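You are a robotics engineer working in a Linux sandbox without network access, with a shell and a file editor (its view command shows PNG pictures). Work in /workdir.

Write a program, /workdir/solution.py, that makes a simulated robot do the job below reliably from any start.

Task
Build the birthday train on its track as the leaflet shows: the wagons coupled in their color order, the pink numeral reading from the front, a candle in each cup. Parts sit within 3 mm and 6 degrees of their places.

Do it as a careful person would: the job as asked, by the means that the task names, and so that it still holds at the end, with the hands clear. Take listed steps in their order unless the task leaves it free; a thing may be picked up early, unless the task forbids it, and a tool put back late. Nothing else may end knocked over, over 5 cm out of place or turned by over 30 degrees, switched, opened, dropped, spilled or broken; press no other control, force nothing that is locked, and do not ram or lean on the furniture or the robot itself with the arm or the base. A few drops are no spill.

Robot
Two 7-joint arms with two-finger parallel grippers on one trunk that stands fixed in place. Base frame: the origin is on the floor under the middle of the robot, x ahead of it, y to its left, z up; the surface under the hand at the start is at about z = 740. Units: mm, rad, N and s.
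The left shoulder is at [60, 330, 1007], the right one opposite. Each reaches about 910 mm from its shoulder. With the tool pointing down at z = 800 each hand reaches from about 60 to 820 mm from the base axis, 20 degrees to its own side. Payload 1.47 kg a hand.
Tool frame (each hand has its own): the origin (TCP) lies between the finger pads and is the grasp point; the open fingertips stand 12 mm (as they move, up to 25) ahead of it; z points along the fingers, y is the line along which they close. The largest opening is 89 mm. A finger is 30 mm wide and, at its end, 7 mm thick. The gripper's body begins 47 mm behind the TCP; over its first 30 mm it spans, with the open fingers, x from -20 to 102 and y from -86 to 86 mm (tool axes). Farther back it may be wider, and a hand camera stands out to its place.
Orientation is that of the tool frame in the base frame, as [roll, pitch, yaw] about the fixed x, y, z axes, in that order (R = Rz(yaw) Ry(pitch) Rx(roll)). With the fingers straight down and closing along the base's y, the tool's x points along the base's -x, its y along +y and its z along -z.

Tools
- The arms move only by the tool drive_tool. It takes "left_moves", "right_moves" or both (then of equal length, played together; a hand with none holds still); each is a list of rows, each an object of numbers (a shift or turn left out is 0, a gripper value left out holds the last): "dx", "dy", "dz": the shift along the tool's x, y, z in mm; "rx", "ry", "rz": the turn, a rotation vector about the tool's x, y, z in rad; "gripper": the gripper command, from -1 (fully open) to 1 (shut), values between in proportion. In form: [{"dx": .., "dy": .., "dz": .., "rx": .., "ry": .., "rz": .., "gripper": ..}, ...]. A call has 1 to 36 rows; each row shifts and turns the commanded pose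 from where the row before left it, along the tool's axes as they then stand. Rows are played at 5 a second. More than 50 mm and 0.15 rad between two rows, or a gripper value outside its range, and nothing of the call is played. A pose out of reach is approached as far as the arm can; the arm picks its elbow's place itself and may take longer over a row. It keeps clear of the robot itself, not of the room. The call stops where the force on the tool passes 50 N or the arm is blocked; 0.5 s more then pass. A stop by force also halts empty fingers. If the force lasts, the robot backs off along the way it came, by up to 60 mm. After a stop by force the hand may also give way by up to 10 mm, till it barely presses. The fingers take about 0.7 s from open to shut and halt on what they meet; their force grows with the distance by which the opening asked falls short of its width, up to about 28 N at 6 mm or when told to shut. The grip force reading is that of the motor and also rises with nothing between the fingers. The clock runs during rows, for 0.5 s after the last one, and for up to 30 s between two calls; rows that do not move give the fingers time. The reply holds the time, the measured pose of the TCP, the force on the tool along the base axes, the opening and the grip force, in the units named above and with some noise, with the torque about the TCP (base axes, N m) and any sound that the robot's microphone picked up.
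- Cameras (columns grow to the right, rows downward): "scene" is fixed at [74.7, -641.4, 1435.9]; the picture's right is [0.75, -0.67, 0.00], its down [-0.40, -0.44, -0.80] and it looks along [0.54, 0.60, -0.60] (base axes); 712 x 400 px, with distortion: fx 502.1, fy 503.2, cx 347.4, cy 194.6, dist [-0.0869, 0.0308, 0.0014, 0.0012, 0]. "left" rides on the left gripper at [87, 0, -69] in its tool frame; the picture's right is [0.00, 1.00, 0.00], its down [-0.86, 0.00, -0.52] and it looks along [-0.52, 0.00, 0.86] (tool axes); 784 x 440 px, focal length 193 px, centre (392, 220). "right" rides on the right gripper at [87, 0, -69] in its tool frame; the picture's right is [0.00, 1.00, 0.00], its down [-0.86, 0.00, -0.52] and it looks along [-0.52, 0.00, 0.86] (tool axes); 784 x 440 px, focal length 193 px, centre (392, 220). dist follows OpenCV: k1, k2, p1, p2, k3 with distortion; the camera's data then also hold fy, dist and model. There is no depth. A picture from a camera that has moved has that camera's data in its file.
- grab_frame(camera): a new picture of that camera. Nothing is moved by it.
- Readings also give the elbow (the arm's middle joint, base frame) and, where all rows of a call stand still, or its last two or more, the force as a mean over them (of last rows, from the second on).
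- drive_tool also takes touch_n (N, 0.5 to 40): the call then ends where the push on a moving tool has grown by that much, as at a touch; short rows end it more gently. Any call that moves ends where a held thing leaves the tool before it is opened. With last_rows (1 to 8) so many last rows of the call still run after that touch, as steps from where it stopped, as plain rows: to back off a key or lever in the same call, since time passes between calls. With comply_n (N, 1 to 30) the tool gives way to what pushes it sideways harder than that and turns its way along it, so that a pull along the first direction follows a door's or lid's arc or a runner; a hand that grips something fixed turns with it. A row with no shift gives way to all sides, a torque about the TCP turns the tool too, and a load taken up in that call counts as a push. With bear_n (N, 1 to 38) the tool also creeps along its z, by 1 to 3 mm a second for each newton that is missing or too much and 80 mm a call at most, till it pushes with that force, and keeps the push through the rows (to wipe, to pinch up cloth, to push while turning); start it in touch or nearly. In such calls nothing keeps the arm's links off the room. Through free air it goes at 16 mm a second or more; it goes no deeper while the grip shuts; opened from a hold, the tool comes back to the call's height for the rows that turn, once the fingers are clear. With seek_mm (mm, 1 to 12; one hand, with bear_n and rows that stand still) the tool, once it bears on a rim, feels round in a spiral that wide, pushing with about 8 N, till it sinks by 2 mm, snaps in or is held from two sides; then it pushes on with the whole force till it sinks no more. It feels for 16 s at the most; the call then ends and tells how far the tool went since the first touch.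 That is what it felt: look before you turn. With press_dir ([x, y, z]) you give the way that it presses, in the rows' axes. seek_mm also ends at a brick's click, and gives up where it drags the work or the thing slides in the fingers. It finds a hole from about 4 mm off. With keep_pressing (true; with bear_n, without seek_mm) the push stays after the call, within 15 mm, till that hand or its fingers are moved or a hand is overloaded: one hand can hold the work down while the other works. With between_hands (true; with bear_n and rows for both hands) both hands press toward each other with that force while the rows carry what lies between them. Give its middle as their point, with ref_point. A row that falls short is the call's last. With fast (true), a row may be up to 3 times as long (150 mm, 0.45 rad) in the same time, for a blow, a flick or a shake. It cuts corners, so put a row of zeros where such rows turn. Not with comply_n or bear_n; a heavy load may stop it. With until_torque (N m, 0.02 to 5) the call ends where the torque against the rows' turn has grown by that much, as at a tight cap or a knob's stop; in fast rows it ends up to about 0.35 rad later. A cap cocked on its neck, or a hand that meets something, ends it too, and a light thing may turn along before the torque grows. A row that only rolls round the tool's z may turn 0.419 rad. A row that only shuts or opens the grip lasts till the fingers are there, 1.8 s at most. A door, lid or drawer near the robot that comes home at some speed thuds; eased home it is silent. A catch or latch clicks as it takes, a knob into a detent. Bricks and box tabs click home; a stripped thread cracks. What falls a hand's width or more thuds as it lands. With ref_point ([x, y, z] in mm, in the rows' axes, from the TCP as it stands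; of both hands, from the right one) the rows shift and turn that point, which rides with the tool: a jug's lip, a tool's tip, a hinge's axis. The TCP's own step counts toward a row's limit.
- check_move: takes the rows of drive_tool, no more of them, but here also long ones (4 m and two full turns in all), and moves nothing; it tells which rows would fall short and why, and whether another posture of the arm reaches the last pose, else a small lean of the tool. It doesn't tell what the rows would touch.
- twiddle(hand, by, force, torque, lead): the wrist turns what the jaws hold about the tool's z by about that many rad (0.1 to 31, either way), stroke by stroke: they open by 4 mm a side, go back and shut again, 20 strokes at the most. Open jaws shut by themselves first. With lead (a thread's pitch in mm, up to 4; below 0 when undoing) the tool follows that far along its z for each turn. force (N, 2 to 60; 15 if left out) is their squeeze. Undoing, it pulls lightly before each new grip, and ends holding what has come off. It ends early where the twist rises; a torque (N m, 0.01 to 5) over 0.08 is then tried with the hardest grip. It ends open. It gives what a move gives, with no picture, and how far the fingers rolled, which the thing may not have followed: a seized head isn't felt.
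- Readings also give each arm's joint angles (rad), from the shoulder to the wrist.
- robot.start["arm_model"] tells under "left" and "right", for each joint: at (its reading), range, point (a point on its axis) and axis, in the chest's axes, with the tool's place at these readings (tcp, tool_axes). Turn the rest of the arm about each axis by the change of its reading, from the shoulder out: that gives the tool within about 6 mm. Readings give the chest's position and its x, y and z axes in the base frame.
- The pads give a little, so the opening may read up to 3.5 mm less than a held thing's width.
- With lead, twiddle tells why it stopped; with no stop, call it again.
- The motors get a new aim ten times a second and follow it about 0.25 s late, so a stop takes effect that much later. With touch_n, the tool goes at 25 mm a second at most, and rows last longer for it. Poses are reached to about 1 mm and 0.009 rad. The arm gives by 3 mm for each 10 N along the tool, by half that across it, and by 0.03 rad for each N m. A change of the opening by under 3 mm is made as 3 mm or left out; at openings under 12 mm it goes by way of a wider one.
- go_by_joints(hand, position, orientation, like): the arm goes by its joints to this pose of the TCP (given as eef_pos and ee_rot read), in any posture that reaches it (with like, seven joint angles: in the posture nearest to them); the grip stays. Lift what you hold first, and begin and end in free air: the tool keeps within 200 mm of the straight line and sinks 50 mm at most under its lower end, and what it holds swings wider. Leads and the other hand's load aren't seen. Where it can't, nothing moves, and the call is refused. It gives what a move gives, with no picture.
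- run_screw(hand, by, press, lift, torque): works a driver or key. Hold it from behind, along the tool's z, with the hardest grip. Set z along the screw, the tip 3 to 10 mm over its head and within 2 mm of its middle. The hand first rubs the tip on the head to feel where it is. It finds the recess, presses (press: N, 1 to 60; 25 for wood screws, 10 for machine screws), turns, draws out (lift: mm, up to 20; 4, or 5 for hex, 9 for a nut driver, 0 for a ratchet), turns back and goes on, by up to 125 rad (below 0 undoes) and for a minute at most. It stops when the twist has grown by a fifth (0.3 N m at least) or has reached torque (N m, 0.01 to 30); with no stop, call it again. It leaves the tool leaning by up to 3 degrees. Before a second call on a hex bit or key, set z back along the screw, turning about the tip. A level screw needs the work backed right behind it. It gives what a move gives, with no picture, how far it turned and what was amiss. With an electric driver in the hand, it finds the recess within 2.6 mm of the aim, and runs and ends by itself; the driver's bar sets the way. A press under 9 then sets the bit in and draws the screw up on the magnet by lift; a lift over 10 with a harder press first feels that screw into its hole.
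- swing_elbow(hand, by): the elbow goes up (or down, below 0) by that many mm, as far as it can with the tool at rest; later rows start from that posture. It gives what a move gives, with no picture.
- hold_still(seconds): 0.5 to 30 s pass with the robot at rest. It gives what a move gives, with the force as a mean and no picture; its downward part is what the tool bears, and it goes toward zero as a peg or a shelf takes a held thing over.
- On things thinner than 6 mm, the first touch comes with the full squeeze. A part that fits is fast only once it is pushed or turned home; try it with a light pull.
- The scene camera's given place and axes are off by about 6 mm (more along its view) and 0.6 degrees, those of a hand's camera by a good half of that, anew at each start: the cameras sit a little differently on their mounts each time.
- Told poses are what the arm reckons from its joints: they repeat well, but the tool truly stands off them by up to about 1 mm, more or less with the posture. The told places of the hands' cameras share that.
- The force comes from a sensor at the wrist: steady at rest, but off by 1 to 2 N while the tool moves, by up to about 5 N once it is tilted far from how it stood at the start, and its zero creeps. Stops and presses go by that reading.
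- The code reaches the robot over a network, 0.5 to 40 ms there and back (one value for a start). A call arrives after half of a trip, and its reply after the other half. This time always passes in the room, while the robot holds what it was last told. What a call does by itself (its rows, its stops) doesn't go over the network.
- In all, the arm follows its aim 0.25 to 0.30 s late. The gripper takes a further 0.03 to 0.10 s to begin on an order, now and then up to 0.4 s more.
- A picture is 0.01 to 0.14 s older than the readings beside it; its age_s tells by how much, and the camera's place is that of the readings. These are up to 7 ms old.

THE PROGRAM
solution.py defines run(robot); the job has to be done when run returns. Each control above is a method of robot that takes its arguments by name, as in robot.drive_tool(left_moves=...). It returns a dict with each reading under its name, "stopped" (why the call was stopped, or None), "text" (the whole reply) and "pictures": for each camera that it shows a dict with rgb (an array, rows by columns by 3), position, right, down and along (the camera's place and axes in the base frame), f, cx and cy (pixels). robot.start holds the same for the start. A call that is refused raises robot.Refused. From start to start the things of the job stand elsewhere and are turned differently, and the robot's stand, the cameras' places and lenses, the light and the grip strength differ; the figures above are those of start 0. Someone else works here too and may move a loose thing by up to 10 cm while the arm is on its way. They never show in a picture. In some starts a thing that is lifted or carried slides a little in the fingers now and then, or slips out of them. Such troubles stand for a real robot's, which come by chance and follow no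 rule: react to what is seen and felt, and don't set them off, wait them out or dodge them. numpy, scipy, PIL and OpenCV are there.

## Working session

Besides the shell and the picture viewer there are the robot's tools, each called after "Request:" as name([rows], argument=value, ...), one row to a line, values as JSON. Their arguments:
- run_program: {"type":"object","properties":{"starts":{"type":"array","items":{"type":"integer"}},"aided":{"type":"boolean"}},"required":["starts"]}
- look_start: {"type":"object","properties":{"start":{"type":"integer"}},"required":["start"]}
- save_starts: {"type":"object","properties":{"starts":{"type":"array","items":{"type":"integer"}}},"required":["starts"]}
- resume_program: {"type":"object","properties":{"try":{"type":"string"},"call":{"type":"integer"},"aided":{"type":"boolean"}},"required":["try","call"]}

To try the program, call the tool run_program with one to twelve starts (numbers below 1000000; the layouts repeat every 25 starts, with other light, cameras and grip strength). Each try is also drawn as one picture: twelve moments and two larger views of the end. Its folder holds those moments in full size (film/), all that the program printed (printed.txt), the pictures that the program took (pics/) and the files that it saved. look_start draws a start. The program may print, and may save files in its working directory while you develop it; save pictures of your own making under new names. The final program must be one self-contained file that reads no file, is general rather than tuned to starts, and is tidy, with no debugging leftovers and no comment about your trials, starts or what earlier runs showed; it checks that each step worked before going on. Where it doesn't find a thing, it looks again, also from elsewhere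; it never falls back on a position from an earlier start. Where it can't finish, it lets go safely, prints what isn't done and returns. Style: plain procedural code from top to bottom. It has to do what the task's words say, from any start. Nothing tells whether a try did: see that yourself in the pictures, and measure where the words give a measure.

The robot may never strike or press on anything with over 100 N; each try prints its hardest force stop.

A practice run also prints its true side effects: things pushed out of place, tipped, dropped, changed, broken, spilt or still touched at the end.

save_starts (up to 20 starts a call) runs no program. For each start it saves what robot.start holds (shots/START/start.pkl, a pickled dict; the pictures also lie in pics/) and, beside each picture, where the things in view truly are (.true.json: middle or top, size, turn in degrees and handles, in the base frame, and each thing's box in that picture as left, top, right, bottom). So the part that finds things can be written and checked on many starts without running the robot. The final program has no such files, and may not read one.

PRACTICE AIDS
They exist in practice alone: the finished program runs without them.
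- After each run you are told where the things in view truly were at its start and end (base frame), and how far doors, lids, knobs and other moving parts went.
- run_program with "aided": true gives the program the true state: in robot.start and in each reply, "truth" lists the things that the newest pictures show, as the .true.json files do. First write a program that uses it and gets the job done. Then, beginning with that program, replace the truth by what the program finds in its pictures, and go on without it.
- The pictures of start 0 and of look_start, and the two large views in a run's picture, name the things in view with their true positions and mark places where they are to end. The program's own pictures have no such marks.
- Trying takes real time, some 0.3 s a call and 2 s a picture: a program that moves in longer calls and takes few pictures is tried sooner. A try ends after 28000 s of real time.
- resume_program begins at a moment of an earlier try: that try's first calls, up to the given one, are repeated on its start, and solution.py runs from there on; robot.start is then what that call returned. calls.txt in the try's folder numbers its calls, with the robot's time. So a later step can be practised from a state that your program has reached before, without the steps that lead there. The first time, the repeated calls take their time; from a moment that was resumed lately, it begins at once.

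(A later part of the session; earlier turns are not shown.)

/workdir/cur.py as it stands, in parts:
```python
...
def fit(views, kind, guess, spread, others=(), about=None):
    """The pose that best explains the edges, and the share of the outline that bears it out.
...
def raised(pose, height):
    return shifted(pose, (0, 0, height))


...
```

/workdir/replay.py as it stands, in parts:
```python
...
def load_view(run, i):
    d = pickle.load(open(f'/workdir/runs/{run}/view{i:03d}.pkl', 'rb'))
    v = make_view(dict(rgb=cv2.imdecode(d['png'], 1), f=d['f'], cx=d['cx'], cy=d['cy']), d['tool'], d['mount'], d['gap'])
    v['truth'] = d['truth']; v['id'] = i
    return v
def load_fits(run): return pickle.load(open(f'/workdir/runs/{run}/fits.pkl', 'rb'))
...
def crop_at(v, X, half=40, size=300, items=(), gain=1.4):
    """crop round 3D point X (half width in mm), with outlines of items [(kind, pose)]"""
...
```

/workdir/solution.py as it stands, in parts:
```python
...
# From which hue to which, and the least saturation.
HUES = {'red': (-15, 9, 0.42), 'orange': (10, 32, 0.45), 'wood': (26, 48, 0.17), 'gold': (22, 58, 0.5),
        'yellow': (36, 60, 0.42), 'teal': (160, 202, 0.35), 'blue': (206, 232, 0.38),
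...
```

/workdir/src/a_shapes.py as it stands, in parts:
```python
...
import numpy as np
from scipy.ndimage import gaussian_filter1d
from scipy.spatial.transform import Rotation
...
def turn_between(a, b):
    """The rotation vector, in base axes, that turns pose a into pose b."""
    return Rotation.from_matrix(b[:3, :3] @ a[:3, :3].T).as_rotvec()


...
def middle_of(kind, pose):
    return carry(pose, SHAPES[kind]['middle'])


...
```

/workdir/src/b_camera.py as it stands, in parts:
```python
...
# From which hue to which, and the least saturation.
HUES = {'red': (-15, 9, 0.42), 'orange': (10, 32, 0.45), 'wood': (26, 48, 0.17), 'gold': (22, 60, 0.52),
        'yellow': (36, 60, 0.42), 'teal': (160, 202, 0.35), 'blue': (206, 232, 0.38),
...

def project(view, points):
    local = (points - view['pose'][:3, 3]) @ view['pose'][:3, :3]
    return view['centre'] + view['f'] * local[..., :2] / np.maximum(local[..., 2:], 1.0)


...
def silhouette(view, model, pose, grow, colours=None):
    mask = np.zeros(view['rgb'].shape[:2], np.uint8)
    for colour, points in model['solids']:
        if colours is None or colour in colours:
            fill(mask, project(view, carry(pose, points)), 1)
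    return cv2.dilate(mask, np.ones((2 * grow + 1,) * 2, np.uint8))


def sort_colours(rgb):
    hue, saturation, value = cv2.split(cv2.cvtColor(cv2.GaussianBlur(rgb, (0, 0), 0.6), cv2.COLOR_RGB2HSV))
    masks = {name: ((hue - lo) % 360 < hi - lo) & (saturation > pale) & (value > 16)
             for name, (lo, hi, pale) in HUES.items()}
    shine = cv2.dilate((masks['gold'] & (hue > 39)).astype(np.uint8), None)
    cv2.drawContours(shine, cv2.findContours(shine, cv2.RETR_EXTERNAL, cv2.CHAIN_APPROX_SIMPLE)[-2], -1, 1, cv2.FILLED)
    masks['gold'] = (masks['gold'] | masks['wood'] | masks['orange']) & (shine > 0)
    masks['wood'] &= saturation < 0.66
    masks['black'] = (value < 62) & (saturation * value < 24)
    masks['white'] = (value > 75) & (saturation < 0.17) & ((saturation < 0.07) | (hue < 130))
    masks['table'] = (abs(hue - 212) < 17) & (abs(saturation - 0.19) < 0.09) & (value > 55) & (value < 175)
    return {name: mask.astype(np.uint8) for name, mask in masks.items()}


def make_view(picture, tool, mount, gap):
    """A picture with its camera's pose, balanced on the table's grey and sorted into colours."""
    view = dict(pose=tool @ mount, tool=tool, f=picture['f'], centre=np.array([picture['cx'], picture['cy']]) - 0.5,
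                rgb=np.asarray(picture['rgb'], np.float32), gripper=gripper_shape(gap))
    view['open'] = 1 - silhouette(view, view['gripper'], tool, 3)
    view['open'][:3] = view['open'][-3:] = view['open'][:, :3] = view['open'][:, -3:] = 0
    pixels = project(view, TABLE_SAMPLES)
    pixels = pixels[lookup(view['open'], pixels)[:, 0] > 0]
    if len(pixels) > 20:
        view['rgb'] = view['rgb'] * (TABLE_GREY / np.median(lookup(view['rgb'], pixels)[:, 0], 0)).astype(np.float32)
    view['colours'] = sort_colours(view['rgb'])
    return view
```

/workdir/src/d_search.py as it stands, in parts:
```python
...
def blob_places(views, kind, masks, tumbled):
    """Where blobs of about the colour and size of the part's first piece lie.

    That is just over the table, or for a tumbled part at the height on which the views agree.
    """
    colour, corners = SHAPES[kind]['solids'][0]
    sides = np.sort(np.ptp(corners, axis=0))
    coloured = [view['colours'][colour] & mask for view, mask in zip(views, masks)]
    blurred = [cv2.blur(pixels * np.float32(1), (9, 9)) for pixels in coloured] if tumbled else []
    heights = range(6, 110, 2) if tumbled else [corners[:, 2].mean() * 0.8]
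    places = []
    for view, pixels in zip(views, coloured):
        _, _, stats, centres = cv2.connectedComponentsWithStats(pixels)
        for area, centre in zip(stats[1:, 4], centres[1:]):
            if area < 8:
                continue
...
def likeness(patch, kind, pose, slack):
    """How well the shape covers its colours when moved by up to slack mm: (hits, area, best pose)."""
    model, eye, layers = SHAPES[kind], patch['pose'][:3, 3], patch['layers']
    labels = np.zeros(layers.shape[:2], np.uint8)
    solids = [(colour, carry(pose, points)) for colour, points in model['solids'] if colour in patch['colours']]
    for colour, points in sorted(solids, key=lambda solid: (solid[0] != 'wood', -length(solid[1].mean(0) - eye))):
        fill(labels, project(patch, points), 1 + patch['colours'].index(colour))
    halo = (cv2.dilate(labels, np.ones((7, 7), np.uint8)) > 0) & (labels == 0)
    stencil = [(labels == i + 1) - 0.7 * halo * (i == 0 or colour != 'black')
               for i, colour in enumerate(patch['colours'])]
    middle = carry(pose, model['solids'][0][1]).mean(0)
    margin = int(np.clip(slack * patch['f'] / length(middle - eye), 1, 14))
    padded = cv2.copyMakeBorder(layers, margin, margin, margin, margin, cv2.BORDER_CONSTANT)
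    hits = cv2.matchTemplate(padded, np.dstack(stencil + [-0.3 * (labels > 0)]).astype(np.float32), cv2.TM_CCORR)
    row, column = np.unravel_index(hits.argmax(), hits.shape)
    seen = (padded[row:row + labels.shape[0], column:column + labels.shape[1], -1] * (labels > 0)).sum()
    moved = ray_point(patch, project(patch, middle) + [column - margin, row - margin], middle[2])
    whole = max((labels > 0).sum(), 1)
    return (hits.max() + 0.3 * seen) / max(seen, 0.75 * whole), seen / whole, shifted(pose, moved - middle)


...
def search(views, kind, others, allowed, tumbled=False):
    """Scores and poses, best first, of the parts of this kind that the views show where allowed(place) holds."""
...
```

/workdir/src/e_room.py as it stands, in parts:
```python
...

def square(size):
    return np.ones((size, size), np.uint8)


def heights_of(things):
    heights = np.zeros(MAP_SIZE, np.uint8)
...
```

View /workdir/view/m.png

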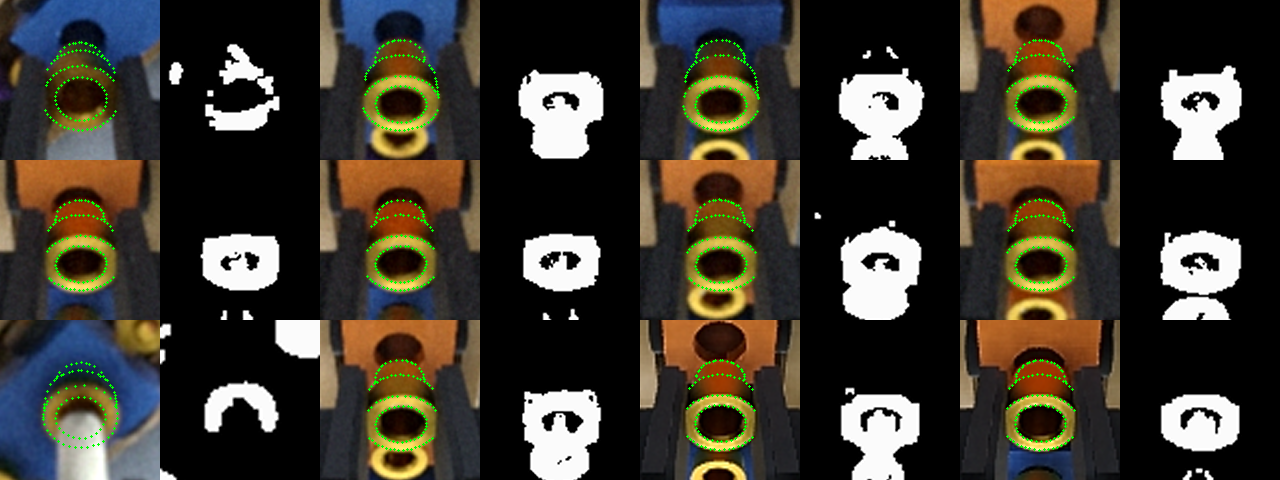

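```bash
cd /workdir && python3 - <<'E'
def sub(p,a,b,n=1):
    s=open(p).read(); assert s.count(a)>=1,(p,a); open(p,'w').write(s.replace(a,b))
sub('src/b_camera.py',"""    shine = cv2.dilate((masks['gold'] & (hue > 39)).astype(np.uint8), None)
    cv2.drawContours(shine, cv2.findContours(shine, cv2.RETR_EXTERNAL, cv2.CHAIN_APPROX_SIMPLE)[-2], -1, 1, cv2.FILLED)
    masks['gold'] = (masks['gold'] | masks['wood'] | masks['orange']) & (shine > 0)
""","""    masks['gold'] |= masks['wood'] & binary_dilation(masks['gold'], square(3))
    pure_gold = binary_fill_holes(binary_dilation((abs(hue - 49) < 10) & (saturation > 0.52) & (value > 16), square(3)))
    masks['pure gold'] = pure_gold & (masks['gold'] | masks['orange'])
""")
sub('src/b_camera.py',"'gold': (22, 60, 0.52)","'gold': (22, 58, 0.5)")
sub('src/b_camera.py',"""    view['colours'] = sort_colours(view['rgb'])
""","""    view['colours'] = sort_colours(view['rgb'])
    view['blobs'] = dict(view['colours'], gold=view['colours']['pure gold'])
""")
sub('src/b_camera.py',"def sort_colours(rgb):\n",'def sort_colours(rgb):\n    """A mask for each colour. Gold mirrors what is near, so its mask is wide; pure gold leaves out wood and orange."""\n')
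sub('src/b_camera.py',"def project(",'''def square(size):
    return np.ones((size, size), np.uint8)


def project(''')
sub('src/b_camera.py',"np.ones((2 * grow + 1,) * 2, np.uint8)","square(2 * grow + 1)")
sub('src/e_room.py','''def square(size):
    return np.ones((size, size), np.uint8)


''','')
sub('src/d_search.py',"view['colours'][colour] & mask","view['blobs'][colour] & mask")
sub('src/d_search.py',"np.ones((7, 7), np.uint8)","square(7)")
sub('src/a_shapes.py',"from scipy.ndimage import gaussian_filter1d","from scipy.ndimage import binary_dilation, binary_fill_holes, gaussian_filter1d")
E
cat > /tmp/v.py <<'E'
import re,glob,numpy as np,sys
sys.path.insert(0,'/workdir')
from replay import *
for r in sorted(glob.glob('/workdir/runs/01[57]_start*')):
    L=open(r+'/trace.txt').read().split('\n'); F=load_fits(r.split('/')[-1])
    for i,l in enumerate(L):
        m=re.search(r'fit(\d+) (\w+) .*TRUE err\((\S+) (\S+) (\S+)\)',l)
        if not m: continue
        n=int(m[1]); f=F[n]
        if f.get('about') is None or f['spread'][0]<2: continue
        g=F[n-1]
        if f['result'][1]>g['result'][1]+0.08:
            R=f['about'][:3,:3]; e1=np.array([float(x) for x in m.groups()[2:]]); m0=re.search(r'TRUE err\((\S+) (\S+) (\S+)\)',L[i-1]); e0=np.array([float(x) for x in m0.groups()])
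            d=(middle_of(f['kind'],f['result'][0])-middle_of(f['kind'],f['guess']))@R; t=np.degrees(turn_between(f['guess'],f['result'][0]))@R
            print(r[-10:],n,f['kind'],'q %.2f>%.2f'%(g['result'][1],f['result'][1]),'shift',d.round(1),'turn',t.round(1),'err',(e0@R).round(1),'>',(e1@R).round(1))
E
OMP_NUM_THREADS=1 python3 /tmp/v.py
```

```text
015_start0 188 candle q 0.76>0.98 shift [-0.6 -0.  -1.2] turn [-0.1 -1.1  0. ] err [-0.1 -0.8 -0.2] > [-0.6 -0.8 -1.4]
015_start5 167 candle q 0.67>0.95 shift [-0.2 -0.1 -0.5] turn [ 0.3 -1.8  0. ] err [ 0.6 -0.3  0.4] > [ 0.5 -0.1 -0.1]
015_start5 207 candle q 0.86>1.00 shift [-0.  -0.1 -1.2] turn [ 0.2 -1.2 -0. ] err [ 1.1 -0.3 -0.1] > [ 1.2 -0.3 -1.3]
015_start6 206 candle q 0.75>0.92 shift [-1.2 -0.3 -0.5] turn [-0.5 -0.3 -0. ] err [ 1.1 -0.  -0.3] > [-0.  -0.4 -0.7]
015_start8 175 candle q 0.86>1.00 shift [ 1.8  0.  -1.9] turn [ 0. -2.  0.] err [0.4 0.  0.8] > [ 2.3 -0.1 -1. ]
015_start9 203 candle q 0.71>0.82 shift [-0.9 -0.3 -1.8] turn [-0.4  1.2  0. ] err [-0.1  0.1 -0. ] > [-0.9 -0.  -1.8]
015_start9 223 candle q 0.77>0.85 shift [-0.9 -0.3 -0.8] turn [-0.6  0.7  0. ] err [-0.4 -0.2  0.6] > [-1.1 -0.3 -0.2]
017_start1 102 numeral q 0.67>0.90 shift [ 2.5 -0.3  4.2] turn [-0.3  2.4  0.2] err [-0.5  0.1 -8. ] > [ 2.  -0.  -3.9]
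017_start1 106 numeral q 0.70>0.89 shift [0.1 0.  4. ] turn [ 0.2 -1.5  0.3] err [ 0.4 -0.8 -5.6] > [ 0.3 -0.8 -1.7]
17_start10 28 cab q 0.78>0.94 shift [ 0.5  0.1 -0.8] turn [-0.2  1.4 -0.2] err [0.7 0.4 0.2] > [ 0.9  0.4 -0.4]
17_start10 138 numeral q 0.74>0.87 shift [ 0.9 -0.1  2.4] turn [ 0.2 -0.9  0.1] err [ 0.8 -0.4 -4.6] > [ 1.4 -0.4 -2.2]
17_start10 248 candle q 0.75>0.89 shift [ 0.6 -0.1 -1.9] turn [ 0.2 -1.2 -0. ] err [-0.3  0.6  0.1] > [ 0.4  0.6 -1.7]
17_start10 268 candle q 0.89>0.99 shift [-0.5  0.  -0.8] turn [ 0.2 -0.8 -0. ] err [-0.6  0.2  1.3] > [-0.9  0.2  0.5]
17_start13 125 cup q 0.64>0.83 shift [ 1.7  0.2 -1.6] turn [-0.5  0.4 -0. ] err [-0.9 -0.2  0.6] > [ 0.7 -0.1 -1. ]
17_start13 129 cup q 0.67>0.76 shift [ 0.1 -0.1 -0.3] turn [ 0.1 -0.6 -0. ] err [-0.2 -0.2 -0.7] > [-0.1 -0.3 -1. ]
17_start13 143 cup q 0.53>0.69 shift [ 1.5  0.1 -1.5] turn [-0.1  0.1 -0. ] err [-0.1 -0.6 -0.1] > [ 1.2 -0.6 -1.6]
17_start13 195 candle q 0.83>0.96 shift [ 0.5  0.  -2.5] turn [ 0.2 -0.7 -0. ] err [ 0.5 -0.7  0.1] > [ 1.1 -0.7 -2.4]
17_start13 235 candle q 0.86>0.96 shift [-1.2 -0.3 -1.6] turn [-0.6  1.1  0. ] err [ 1.3  0.  -0.1] > [ 0.2 -0.2 -1.6]
17_start14 28 cab q 0.85>0.95 shift [ 0.9 -0.1 -0.9] turn [ 0.2  0.8 -0.1] err [-0.6  0.2  1.4] > [0.  0.3 0.7]
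17_start14 231 candle q 0.81>0.93 shift [ 0.4 -0.  -1.1] turn [ 0. -2.  0.] err [0.8 0.2 1.2] > [1.4 0.2 0.1]
17_start17 171 candle q 0.81>0.98 shift [-0.2  0.  -2.3] turn [-0.1 -1.   0. ] err [-0.1 -0.8  0.2] > [-0.3 -0.8 -2.1]
17_start19 237 candle q 0.87>0.96 shift [-0.8 -0.2 -1.1] turn [-0.5 -0.1  0. ] err [-1.1 -0.4  1. ] > [-1.7 -0.5 -0.1]
17_start19 257 candle q 0.83>0.98 shift [-0.9 -0.  -1.8] turn [-0.3 -1.2  0. ] err [ 0.2 -0.6  1.1] > [-0.7 -0.6 -0.7]
17_start19 277 candle q 0.84>0.96 shift [-0.9 -0.3 -1. ] turn [-0.1 -0.5  0. ] err [-1.  -0.5  1.5] > [-1.7 -0.5  0.6]
17_start23 51 cab q 0.61>0.92 shift [ 0.1  0.  -1.5] turn [-0.2  1.7  0.2] err [-0.3 -0.1  2.6] > [-0.1 -0.1  1.3]
17_start23 127 numeral q 0.82>0.97 shift [ 0.4  0.2 -0.5] turn [-0.6 -0.3 -0.3] err [-0.7 -0.1  0.1] > [-0.3  0.1 -0.3]
17_start23 197 candle q 0.76>0.92 shift [-0.1 -0.2 -1.8] turn [ 0.4 -1.3  0. ] err [ 1.  -0.2  0.3] > [ 0.9 -0.2 -1.5]
017_start3 153 cup q 0.86>0.95 shift [ 0.9 -0.  -0.8] turn [ 0.2  0.3 -0. ] err [ 1.  -0.3 -0.2] > [ 1.7 -0.3 -1. ]
```

```bash
cd /workdir && cat > /tmp/v.py <<'E'
import sys; sys.path.insert(0,'/workdir')
from replay import *
ims=[]
for run,n in (('017_start13',194),('017_start17',170),('017_start23',196),('017_start19',256)):
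    f=load_fits(run)[n]; v=load_view(run,f['views'][0]); X=middle_of('candle',f['guess'])+[0,0,8]
    ims.append(np.vstack([crop_at(v,X,38,320,[],1.1),crop_at(v,X,38,320,[('candle',f['guess'])],1.1)]))
row=[]
for run,n in (('017_start24',None),('017_start19',None)):
    F=load_fits(run); f=[f for f in F if f['kind']=='boiler' and 'guess' not in f and len(f['views'])==3][0]
    for i in f['views'][:2]:
        v=load_view(run,i); p=f['result'][0][1]; p=raised(p,740-p[2,3]); X=middle_of('boiler',p)
        row.append(np.vstack([crop_at(v,X,45,320,[],1.5),crop_at(v,X,45,320,[('boiler',p)],1.5)]))
cv2.imwrite('/workdir/view/m.png',np.vstack([np.hstack(ims),np.hstack(row)]))
E
OMP_NUM_THREADS=1 python3 /tmp/v.py
```

```text
(no output)
```

View /workdir/view/m.png

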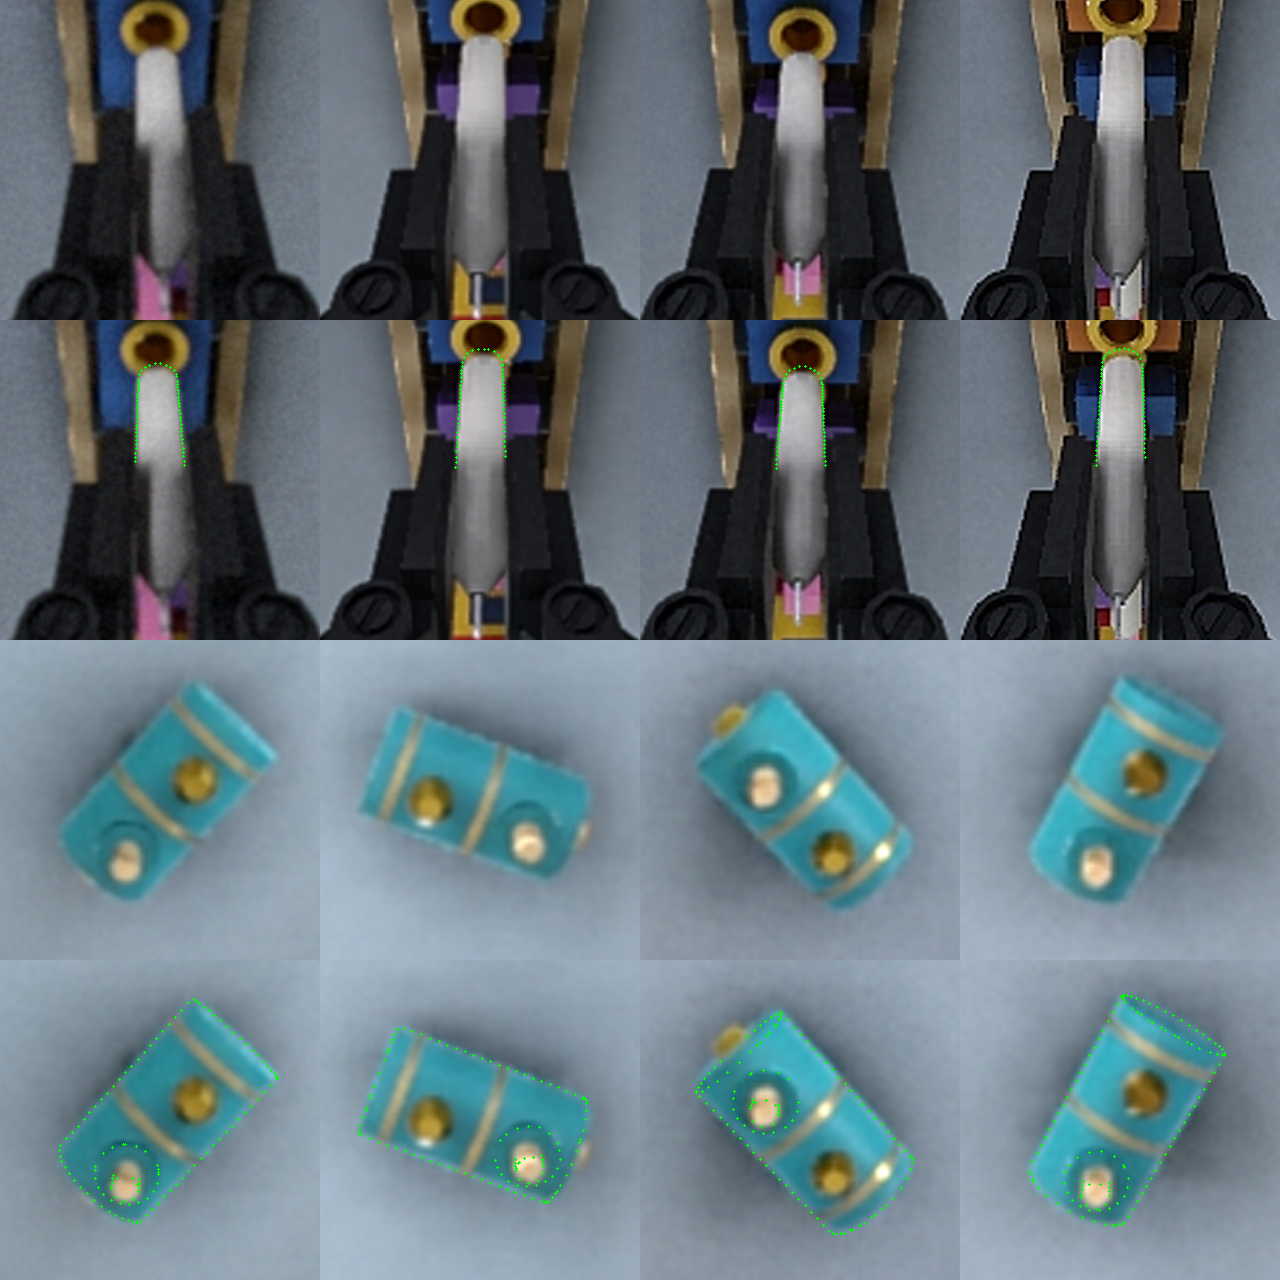

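```bash
cd /workdir && ls && wc -l src/* && cat mk.sh && cat src/a_shapes* src/b_camera*
```

```text
__pycache__
cals.pkl
close.pkl
cur.py
dev.py
f1.py
fit1.py
fit2.py
fit3.py
fit4.py
fit5.py
fit6.py
geo.py
grip_cam.pkl
grip_eef.pkl
lib0.py
lib1.py
mk.sh
pics
replay.py
runs
shots
solution.py
src
start0
stats.py
t_plan.py
t_rest.py
t_search.py
t_survey.py
tapstat.py
trace_tail.py
tune.py
view
vt.py
  248 src/a_shapes.py
   83 src/b_camera.py
  159 src/c_fit.py
  150 src/d_search.py
  110 src/e_room.py
  164 src/f_motion.py
  147 src/g_plan.py
  165 src/h_find.py
  172 src/i_handle.py
  178 src/j_task.py
 1576 total
#!/bin/bash
# mk.sh [final]
cd /workdir
cat src/*.py > cur.py
if [ "$1" = final ]; then cp cur.py solution.py; else cat cur.py trace_tail.py > solution.py; fi
python3 -m py_compile solution.py && wc -l solution.py
"""Builds the birthday train on its track, step by step as the leaflet shows.

Every part has a shape model. The hand cameras find the parts by colour and
outline, a planner picks a hand and a grasp (setting a part down in between
where one grasp won't do), and each part is lowered by touch and looked at again.
Lengths are in mm, poses are 4 x 4 matrices in the base frame.
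"""
import functools
import itertools

import cv2
import numpy as np
from scipy.ndimage import binary_dilation, binary_fill_holes, gaussian_filter1d
from scipy.spatial.transform import Rotation

TABLE = 740.0
HANDS = {'left': 1, 'right': -1}


class Setback(Exception):
    """A step didn't go as planned; look again and try anew."""


class Impasse(Exception):
    """The job can't be finished."""


def attempt(action, *arguments):
    """Whether the action went through without a setback."""
    try:
        action(*arguments)
    except Setback:
        return False
    return True


# ---------------------------------------------------------------- poses

def frame(x=0.0, y=0.0, z=0.0, yaw=0.0, pitch=0.0, roll=0.0):
    """A pose from a position and angles in degrees."""
    a, b, c = np.radians([yaw, pitch, roll])
    ca, sa, cb, sb, cc, sc = np.cos(a), np.sin(a), np.cos(b), np.sin(b), np.cos(c), np.sin(c)
    return np.array([[ca * cb, ca * sb * sc - sa * cc, ca * sb * cc + sa * sc, x],
                     [sa * cb, sa * sb * sc + ca * cc, sa * sb * cc - ca * sc, y],
                     [-sb, cb * sc, cb * cc, z],
                     [0, 0, 0, 1]])


def carry(pose, points):
    return np.asarray(points, float) @ pose[:3, :3].T + pose[:3, 3]


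def inverse(pose):
    return np.linalg.inv(pose)


def shifted(pose, shift):
    return frame(*shift) @ pose


def turned(pose, rotation_vector, pivot):
    turn = np.eye(4)
    turn[:3, :3] = Rotation.from_rotvec(rotation_vector).as_matrix()
    turn[:3, 3] = pivot - turn[:3, :3] @ pivot
    return turn @ pose


def turn_between(a, b):
    """The rotation vector, in base axes, that turns pose a into pose b."""
    return Rotation.from_matrix(b[:3, :3] @ a[:3, :3].T).as_rotvec()


def length(vectors):
    return np.linalg.norm(vectors, axis=-1)


def unit(vectors):
    return vectors / np.maximum(length(vectors), 1e-9)[..., None]


# ---------------------------------------------------------------- shapes
# A shape is a list of convex pieces. A piece is a colour and two rings of points.
# A part's origin is the middle of its foot, and its x points to the train's rear.

def rectangle(x0, x1, width, z, y=0.0):
    return np.array([[x0, y - width / 2, z], [x1, y - width / 2, z],
                     [x1, y + width / 2, z], [x0, y + width / 2, z]], float)


def circle(x, diameter, z, corners=24):
    angles = np.arange(corners) * 2 * np.pi / corners
    radius = diameter / 2 * (1 + 3.3 / corners ** 2)
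    return np.stack([x + radius * np.cos(angles), radius * np.sin(angles), np.full(corners, z)], 1)


def box(colour, x0, x1, width, z0, z1, y=0.0):
    return colour, rectangle(x0, x1, width, z0, y), rectangle(x0, x1, width, z1, y)


def cone(colour, x, d0, d1, z0, z1):
    return colour, circle(x, d0, z0), circle(x, d1, z1)


def barrel(colour, x0, x1, diameter, z):
    return (colour, *(circle(0, diameter, x)[:, [2, 0, 1]] + [0, 0, z] for x in (x0, x1)))


def wheels(xs, z):
    return [('black', *(circle(0, 24, side * y, 16)[:, [1, 2, 0]] + [x, 0, z] for y in (20.5, 26.5)))
            for x in xs for side in (-1, 1)]


def prism(colour, outline, axis, lo, hi):
    return (colour, *(np.insert(np.array(outline, float), axis, end, axis=1) for end in (lo, hi)))


def face_plane(corners, inside):
    middle = corners.mean(0)
    normal = unit(np.cross(corners - middle, np.roll(corners, -1, 0) - middle).sum(0))
    normal *= np.sign(normal @ (middle - inside))
    return np.append(normal, normal @ middle)


def shape(pieces, rounded=(), rims=()):
    """Faces and edges of the pieces. Rounded pieces get no edges; rims are the mouths of holes."""
    planes, edges, up = [], [], np.array([0.0, 0.0, 1.0])
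    for index, (colour, low, high) in enumerate([*pieces, *rounded]):
        inside, count = np.vstack([low, high]).mean(0), len(low)
        ends = [face_plane(low, inside), face_plane(high, inside)]
        sides = [face_plane(np.array([low[i - 1], low[i], high[i], high[i - 1]]), inside) for i in range(count)]
        planes.append(np.array(ends + sides))
        for i in range(count if index < len(pieces) else 0):
            for a, b, face, other in ((low[i - 1], low[i], ends[0], sides[i]),
                                      (high[i - 1], high[i], ends[1], sides[i]),
                                      (low[i - 1], high[i - 1], sides[i - 1], sides[i])):
                edges.append((a, b, face[:3], other[:3], face[:3] @ other[:3] < 0.8, index, colour))
    for rim in (rim + 0.15 * up for rim in rims):
        edges += [(rim[i - 1], rim[i], up, up, True, -1, pieces[0][0]) for i in range(len(rim))]
    model = dict(zip(('a', 'b', 'face', 'other', 'sharp', 'piece', 'colour'), map(np.array, zip(*edges))))
    model['solids'] = [(colour, np.vstack([low, high])) for colour, low, high in [*pieces, *rounded]]
    model['planes'] = np.vstack(planes)
    model['first'] = np.cumsum([0] + [len(p) for p in planes[:-1]])
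    model['points'] = np.vstack([points for _, points in model['solids']])
    model['middle'] = (model['points'].min(0) + model['points'].max(0)) / 2
    model['radius'] = length(model['points'] - model['middle']).max()
    return model


def depth_in(model, points):
    """How deep these points lie inside the model; negative outside."""
    outside = points @ model['planes'][:, :3].T - model['planes'][:, 3]
    return -np.maximum.reduceat(outside, model['first'], axis=1).min(1)


def wagon(colour, holes):
    return shape([box(colour, -40, 40, 40, 11.2, 30), cone('gold', -51, 17.5, 17.5, 18, 21.6),
                  cone('gold', 51, 6, 6, 14.6, 27.2), *wheels((-24, 24), 12)],
                 [box('gold', 40, 57.5, 12, 12, 14.6)], [*holes, circle(-51, 8, 21.6)])


CUP_HOLES = [circle(-22, 19, 30), circle(22, 19, 30)]
SHAPES = {
    'track': shape([box('red', -52, 52, 40, 22, 42), box('wood', -66, 394, 36.4, 0, 16),
                    box('wood', -66, 394, 11, 0, 16, 34.5), box('wood', -66, 394, 11, 0, 16, -34.5),
                    cone('gold', 63, 6, 6, 27, 39.5), *wheels((-35, -9, 33.5), 23.5)],
                   [box('wood', -66, 394, 58, 0, 12), box('red', 26.5, 37.5, 11, 42, 56),
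                    box('gold', 52, 69.5, 12, 24.5, 27), box('black', -64, -52, 34, 17, 28)],
                   [rectangle(-45.6, 5.4, 23.1, 42)]),
    'rack': shape([box('wood', -100, 100, 40, 0, 23)]),
    'boiler': shape([barrel('teal', -28, 28, 32, 25), box('teal', -25.6, 23.6, 22.3, 0, 17),
                     cone('teal', -16, 17, 17, 35, 43), cone('teal', -16, 7, 7, 43, 53)],
                    [cone('gold', 11, 11.5, 9, 39, 50), barrel('gold', -33, -28, 9, 25)]),
    'cab': shape([box('yellow', -17.7, 17.7, 35.4, 0, 42.4), box('red', -20, 20, 40, 43, 46)]),
    'stack': shape([cone('black', 0, 15.5, 15.5, 0, 12), cone('black', 0, 15.5, 25, 12, 22),
                    cone('black', 0, 25, 25, 22, 31.3)]),
    'purple': wagon('purple', [rectangle(-20.5, 20.5, 17, 30)]),
    'blue': wagon('blue', CUP_HOLES),
    'orange': wagon('orange', CUP_HOLES),
    'numeral': shape([box('pink', -20, 20, 15.4, 0, 11.8), box('pink', 3, 12.8, 11.7, 11.8, 64),
                      box('pink', -20, 20, 11.7, 23, 32),
                      prism('pink', [(-20, 32), (-10.5, 32), (3, 50.5), (3, 64)], 1, -5.85, 5.85)]),
    'cup': shape([cone('gold', 0, 22, 22, 11, 20), cone('gold', 0, 16.2, 16.2, 0, 11)], rims=[circle(0, 14.7, 20)]),
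    'candle': shape([cone('white', 0, 12, 12, 0, 64)], [cone('white', 0, 12, 3, 64, 71)]),
}


# The ways a part can come to rest on the table, as (pitch, roll); the first is upright.
ON_SIDE = [(0, 0), (0, 90), (0, -90), (0, 180)]
RESTS = {'track': [(0, 0)], 'rack': [(0, 0)], 'boiler': [(0, 0), (0, 86), (0, -86), (90, 0)],
         'cab': [(0, 0), (87, 0), (180, 0)], 'stack': [(0, 0), (80, 0), (180, 0)],
         'cup': [(0, 0), (82, 0), (180, 0)], 'candle': [(0, 0), (90, 0)],
         'numeral': [(0, 0), (0, 92), (0, -92), (90, 0), (-90, 0)],
         'purple': ON_SIDE, 'blue': ON_SIDE, 'orange': ON_SIDE}
ROUND = ('stack', 'cup', 'candle')
WAGONS = ('purple', 'blue', 'orange')
FIXTURES = ('track', 'rack')


def resting(kind, rest, yaw, x=0.0, y=0.0, z=TABLE):
    """The pose of a part that rests at height z with its first piece over (x, y)."""
    pose = frame(0, 0, 0, yaw, *rest)
    body = carry(pose, SHAPES[kind]['solids'][0][1]).mean(0)
    return shifted(pose, (x - body[0], y - body[1], z - carry(pose, SHAPES[kind]['points'])[:, 2].min()))


def distinct_yaws(kind, rest, step):
    if rest[0] % 180 == 0 and kind in (*ROUND, 'cab'):
        return [0] if kind in ROUND else range(0, 90, step)
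    return range(0, 180 if kind == 'rack' else 360, step)


def look_alikes(kind, pose, step=15):
    """The poses that leave the part looking the same."""
    if kind in ROUND and abs(pose[2, 2]) < 0.97:
        pose = pose @ frame(yaw=np.degrees(np.arctan2(pose[2, 1], pose[2, 0])))
    return [pose @ frame(yaw=yaw) for yaw in range(0, 360, step if kind in ROUND else 90 if kind == 'cab' else 360)]


def nearest_alike(kind, pose, other):
    return max(look_alikes(kind, pose, 2), key=lambda alike: (alike[:3, :3] * other[:3, :3]).sum())


def middle_of(kind, pose):
    return carry(pose, SHAPES[kind]['middle'])


def apart(kind, pose, other):
    """The distance in mm and the angle in degrees between two poses of a part."""
    return (length(middle_of(kind, pose) - middle_of(kind, other)),
            np.degrees(length(turn_between(nearest_alike(kind, pose, other), other))))


def fingertip(gap):
    """How far the fingertips stand ahead of the TCP at this opening."""
    return np.sqrt(55 ** 2 - ((gap - 18) / 2) ** 2) - 30.3


@functools.lru_cache(maxsize=None)
def gripper_shape(gap):
    tip, pad = fingertip(gap), gap / 2
    pieces = [prism('white', [(-49, -90), (-49, -54), (-38, -46.5), (38, -46.5), (49, -54), (49, -90)], 0, -24, 24)]
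    for side in (-1, 1):
        link = np.array([(pad + 2, tip - 46), (pad + 7, tip - 36), (pad + 17, tip - 38), (pad + 42, tip - 62),
                         (pad + 42, tip - 74), (8, -75)]) * [side, 1]
        pieces += [box('black', -15.5, 15.5, 7.4, tip - 42, tip, side * (pad + 3.7)),
                   box('black', -8, 8, 14, tip - 52, tip - 11, side * (pad + 7)),
                   prism('black', link, 0, -14, 14)]
    return shape(pieces)


# ---------------------------------------------------------------- pictures

CAMERA_MOUNT = frame(86, 0, -70) @ frame(pitch=-31.06) @ frame(yaw=90)
# Straight stretches of one half of the open gripper's outline, in the tool frame.
GRIPPER_OUTLINE = np.array([
    [14.61, 47.41, 11.16, 14.60, 51.67, 11.16], [15.59, 51.51, 9.52, 15.60, 51.53, -3.55],
    [7.47, 58.51, -1.08, 7.50, 58.56, -22.39], [12.02, 44.48, 10.83, -7.69, 44.49, 10.82],
    [-14.72, 44.60, 6.95, -14.72, 44.59, -22.72], [7.26, 65.81, -34.79, 7.26, 75.67, -44.60],
    [23.87, 34.17, -47.04, 23.87, 38.26, -47.75], [23.87, 38.86, -47.89, 23.87, 42.95, -49.44],
    [23.86, 43.35, -49.66, 23.86, 45.94, -51.41], [23.86, 46.40, -51.74, 23.86, 47.89, -53.85],
    [23.86, 48.02, -54.21, 23.86, 48.60, -56.25], [23.86, 10.28, -46.58, 23.83, 28.05, -46.73]])
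TABLE_SAMPLES = np.array(list(itertools.product(range(200, 800, 12), range(-540, 540, 12), [TABLE])))
TABLE_GREY = np.array([104.0, 112.0, 122.0])
# From which hue to which, and the least saturation.
HUES = {'red': (-15, 9, 0.42), 'orange': (10, 32, 0.45), 'wood': (26, 48, 0.17), 'gold': (22, 58, 0.5),
        'yellow': (36, 60, 0.42), 'teal': (160, 202, 0.35), 'blue': (206, 232, 0.38),
        'purple': (242, 285, 0.28), 'pink': (300, 343, 0.24)}


def square(size):
    return np.ones((size, size), np.uint8)


def project(view, points):
    local = (points - view['pose'][:3, 3]) @ view['pose'][:3, :3]
    return view['centre'] + view['f'] * local[..., :2] / np.maximum(local[..., 2:], 1.0)


def ray_point(view, pixel, z):
    """Where the ray through this pixel comes down to height z."""
    ray = view['pose'][:3, :3] @ np.append((pixel - view['centre']) / view['f'], 1)
    return view['pose'][:3, 3] + ray * (z - view['pose'][2, 3]) / min(ray[2], -1e-3)


def lookup(image, pixels):
    """The image's values at these pixels, zero outside of it."""
    pixels = np.asarray(pixels, np.float32).reshape(len(pixels), -1, 2)
    return cv2.remap(image, pixels, None, cv2.INTER_NEAREST)


def fill(image, pixels, value):
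    hull = cv2.convexHull(np.clip(pixels * 16, -1e6, 1e6).astype(np.int32))
    cv2.fillConvexPoly(image, hull, value, shift=4)


def silhouette(view, model, pose, grow, colours=None):
    mask = np.zeros(view['rgb'].shape[:2], np.uint8)
    for colour, points in model['solids']:
        if colours is None or colour in colours:
            fill(mask, project(view, carry(pose, points)), 1)
    return cv2.dilate(mask, square(2 * grow + 1))


def sort_colours(rgb):
    """A mask for each colour. Gold mirrors what is near, so its mask is wide; pure gold leaves out wood and orange."""
    hue, saturation, value = cv2.split(cv2.cvtColor(cv2.GaussianBlur(rgb, (0, 0), 0.6), cv2.COLOR_RGB2HSV))
    masks = {name: ((hue - lo) % 360 < hi - lo) & (saturation > pale) & (value > 16)
             for name, (lo, hi, pale) in HUES.items()}
    masks['gold'] |= masks['wood'] & binary_dilation(masks['gold'], square(3))
    pure_gold = binary_fill_holes(binary_dilation((abs(hue - 49) < 10) & (saturation > 0.52) & (value > 16), square(3)))
    masks['pure gold'] = pure_gold & (masks['gold'] | masks['orange'])
    masks['wood'] &= saturation < 0.66
    masks['black'] = (value < 62) & (saturation * value < 24)
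    masks['white'] = (value > 75) & (saturation < 0.17) & ((saturation < 0.07) | (hue < 130))
    masks['table'] = (abs(hue - 212) < 17) & (abs(saturation - 0.19) < 0.09) & (value > 55) & (value < 175)
    return {name: mask.astype(np.uint8) for name, mask in masks.items()}


def make_view(picture, tool, mount, gap):
    """A picture with its camera's pose, balanced on the table's grey and sorted into colours."""
    view = dict(pose=tool @ mount, tool=tool, f=picture['f'], centre=np.array([picture['cx'], picture['cy']]) - 0.5,
                rgb=np.asarray(picture['rgb'], np.float32), gripper=gripper_shape(gap))
    view['open'] = 1 - silhouette(view, view['gripper'], tool, 3)
    view['open'][:3] = view['open'][-3:] = view['open'][:, :3] = view['open'][:, -3:] = 0
    pixels = project(view, TABLE_SAMPLES)
    pixels = pixels[lookup(view['open'], pixels)[:, 0] > 0]
    if len(pixels) > 20:
        view['rgb'] = view['rgb'] * (TABLE_GREY / np.median(lookup(view['rgb'], pixels)[:, 0], 0)).astype(np.float32)
    view['colours'] = sort_colours(view['rgb'])
    view['blobs'] = dict(view['colours'], gold=view['colours']['pure gold'])
    return view
```

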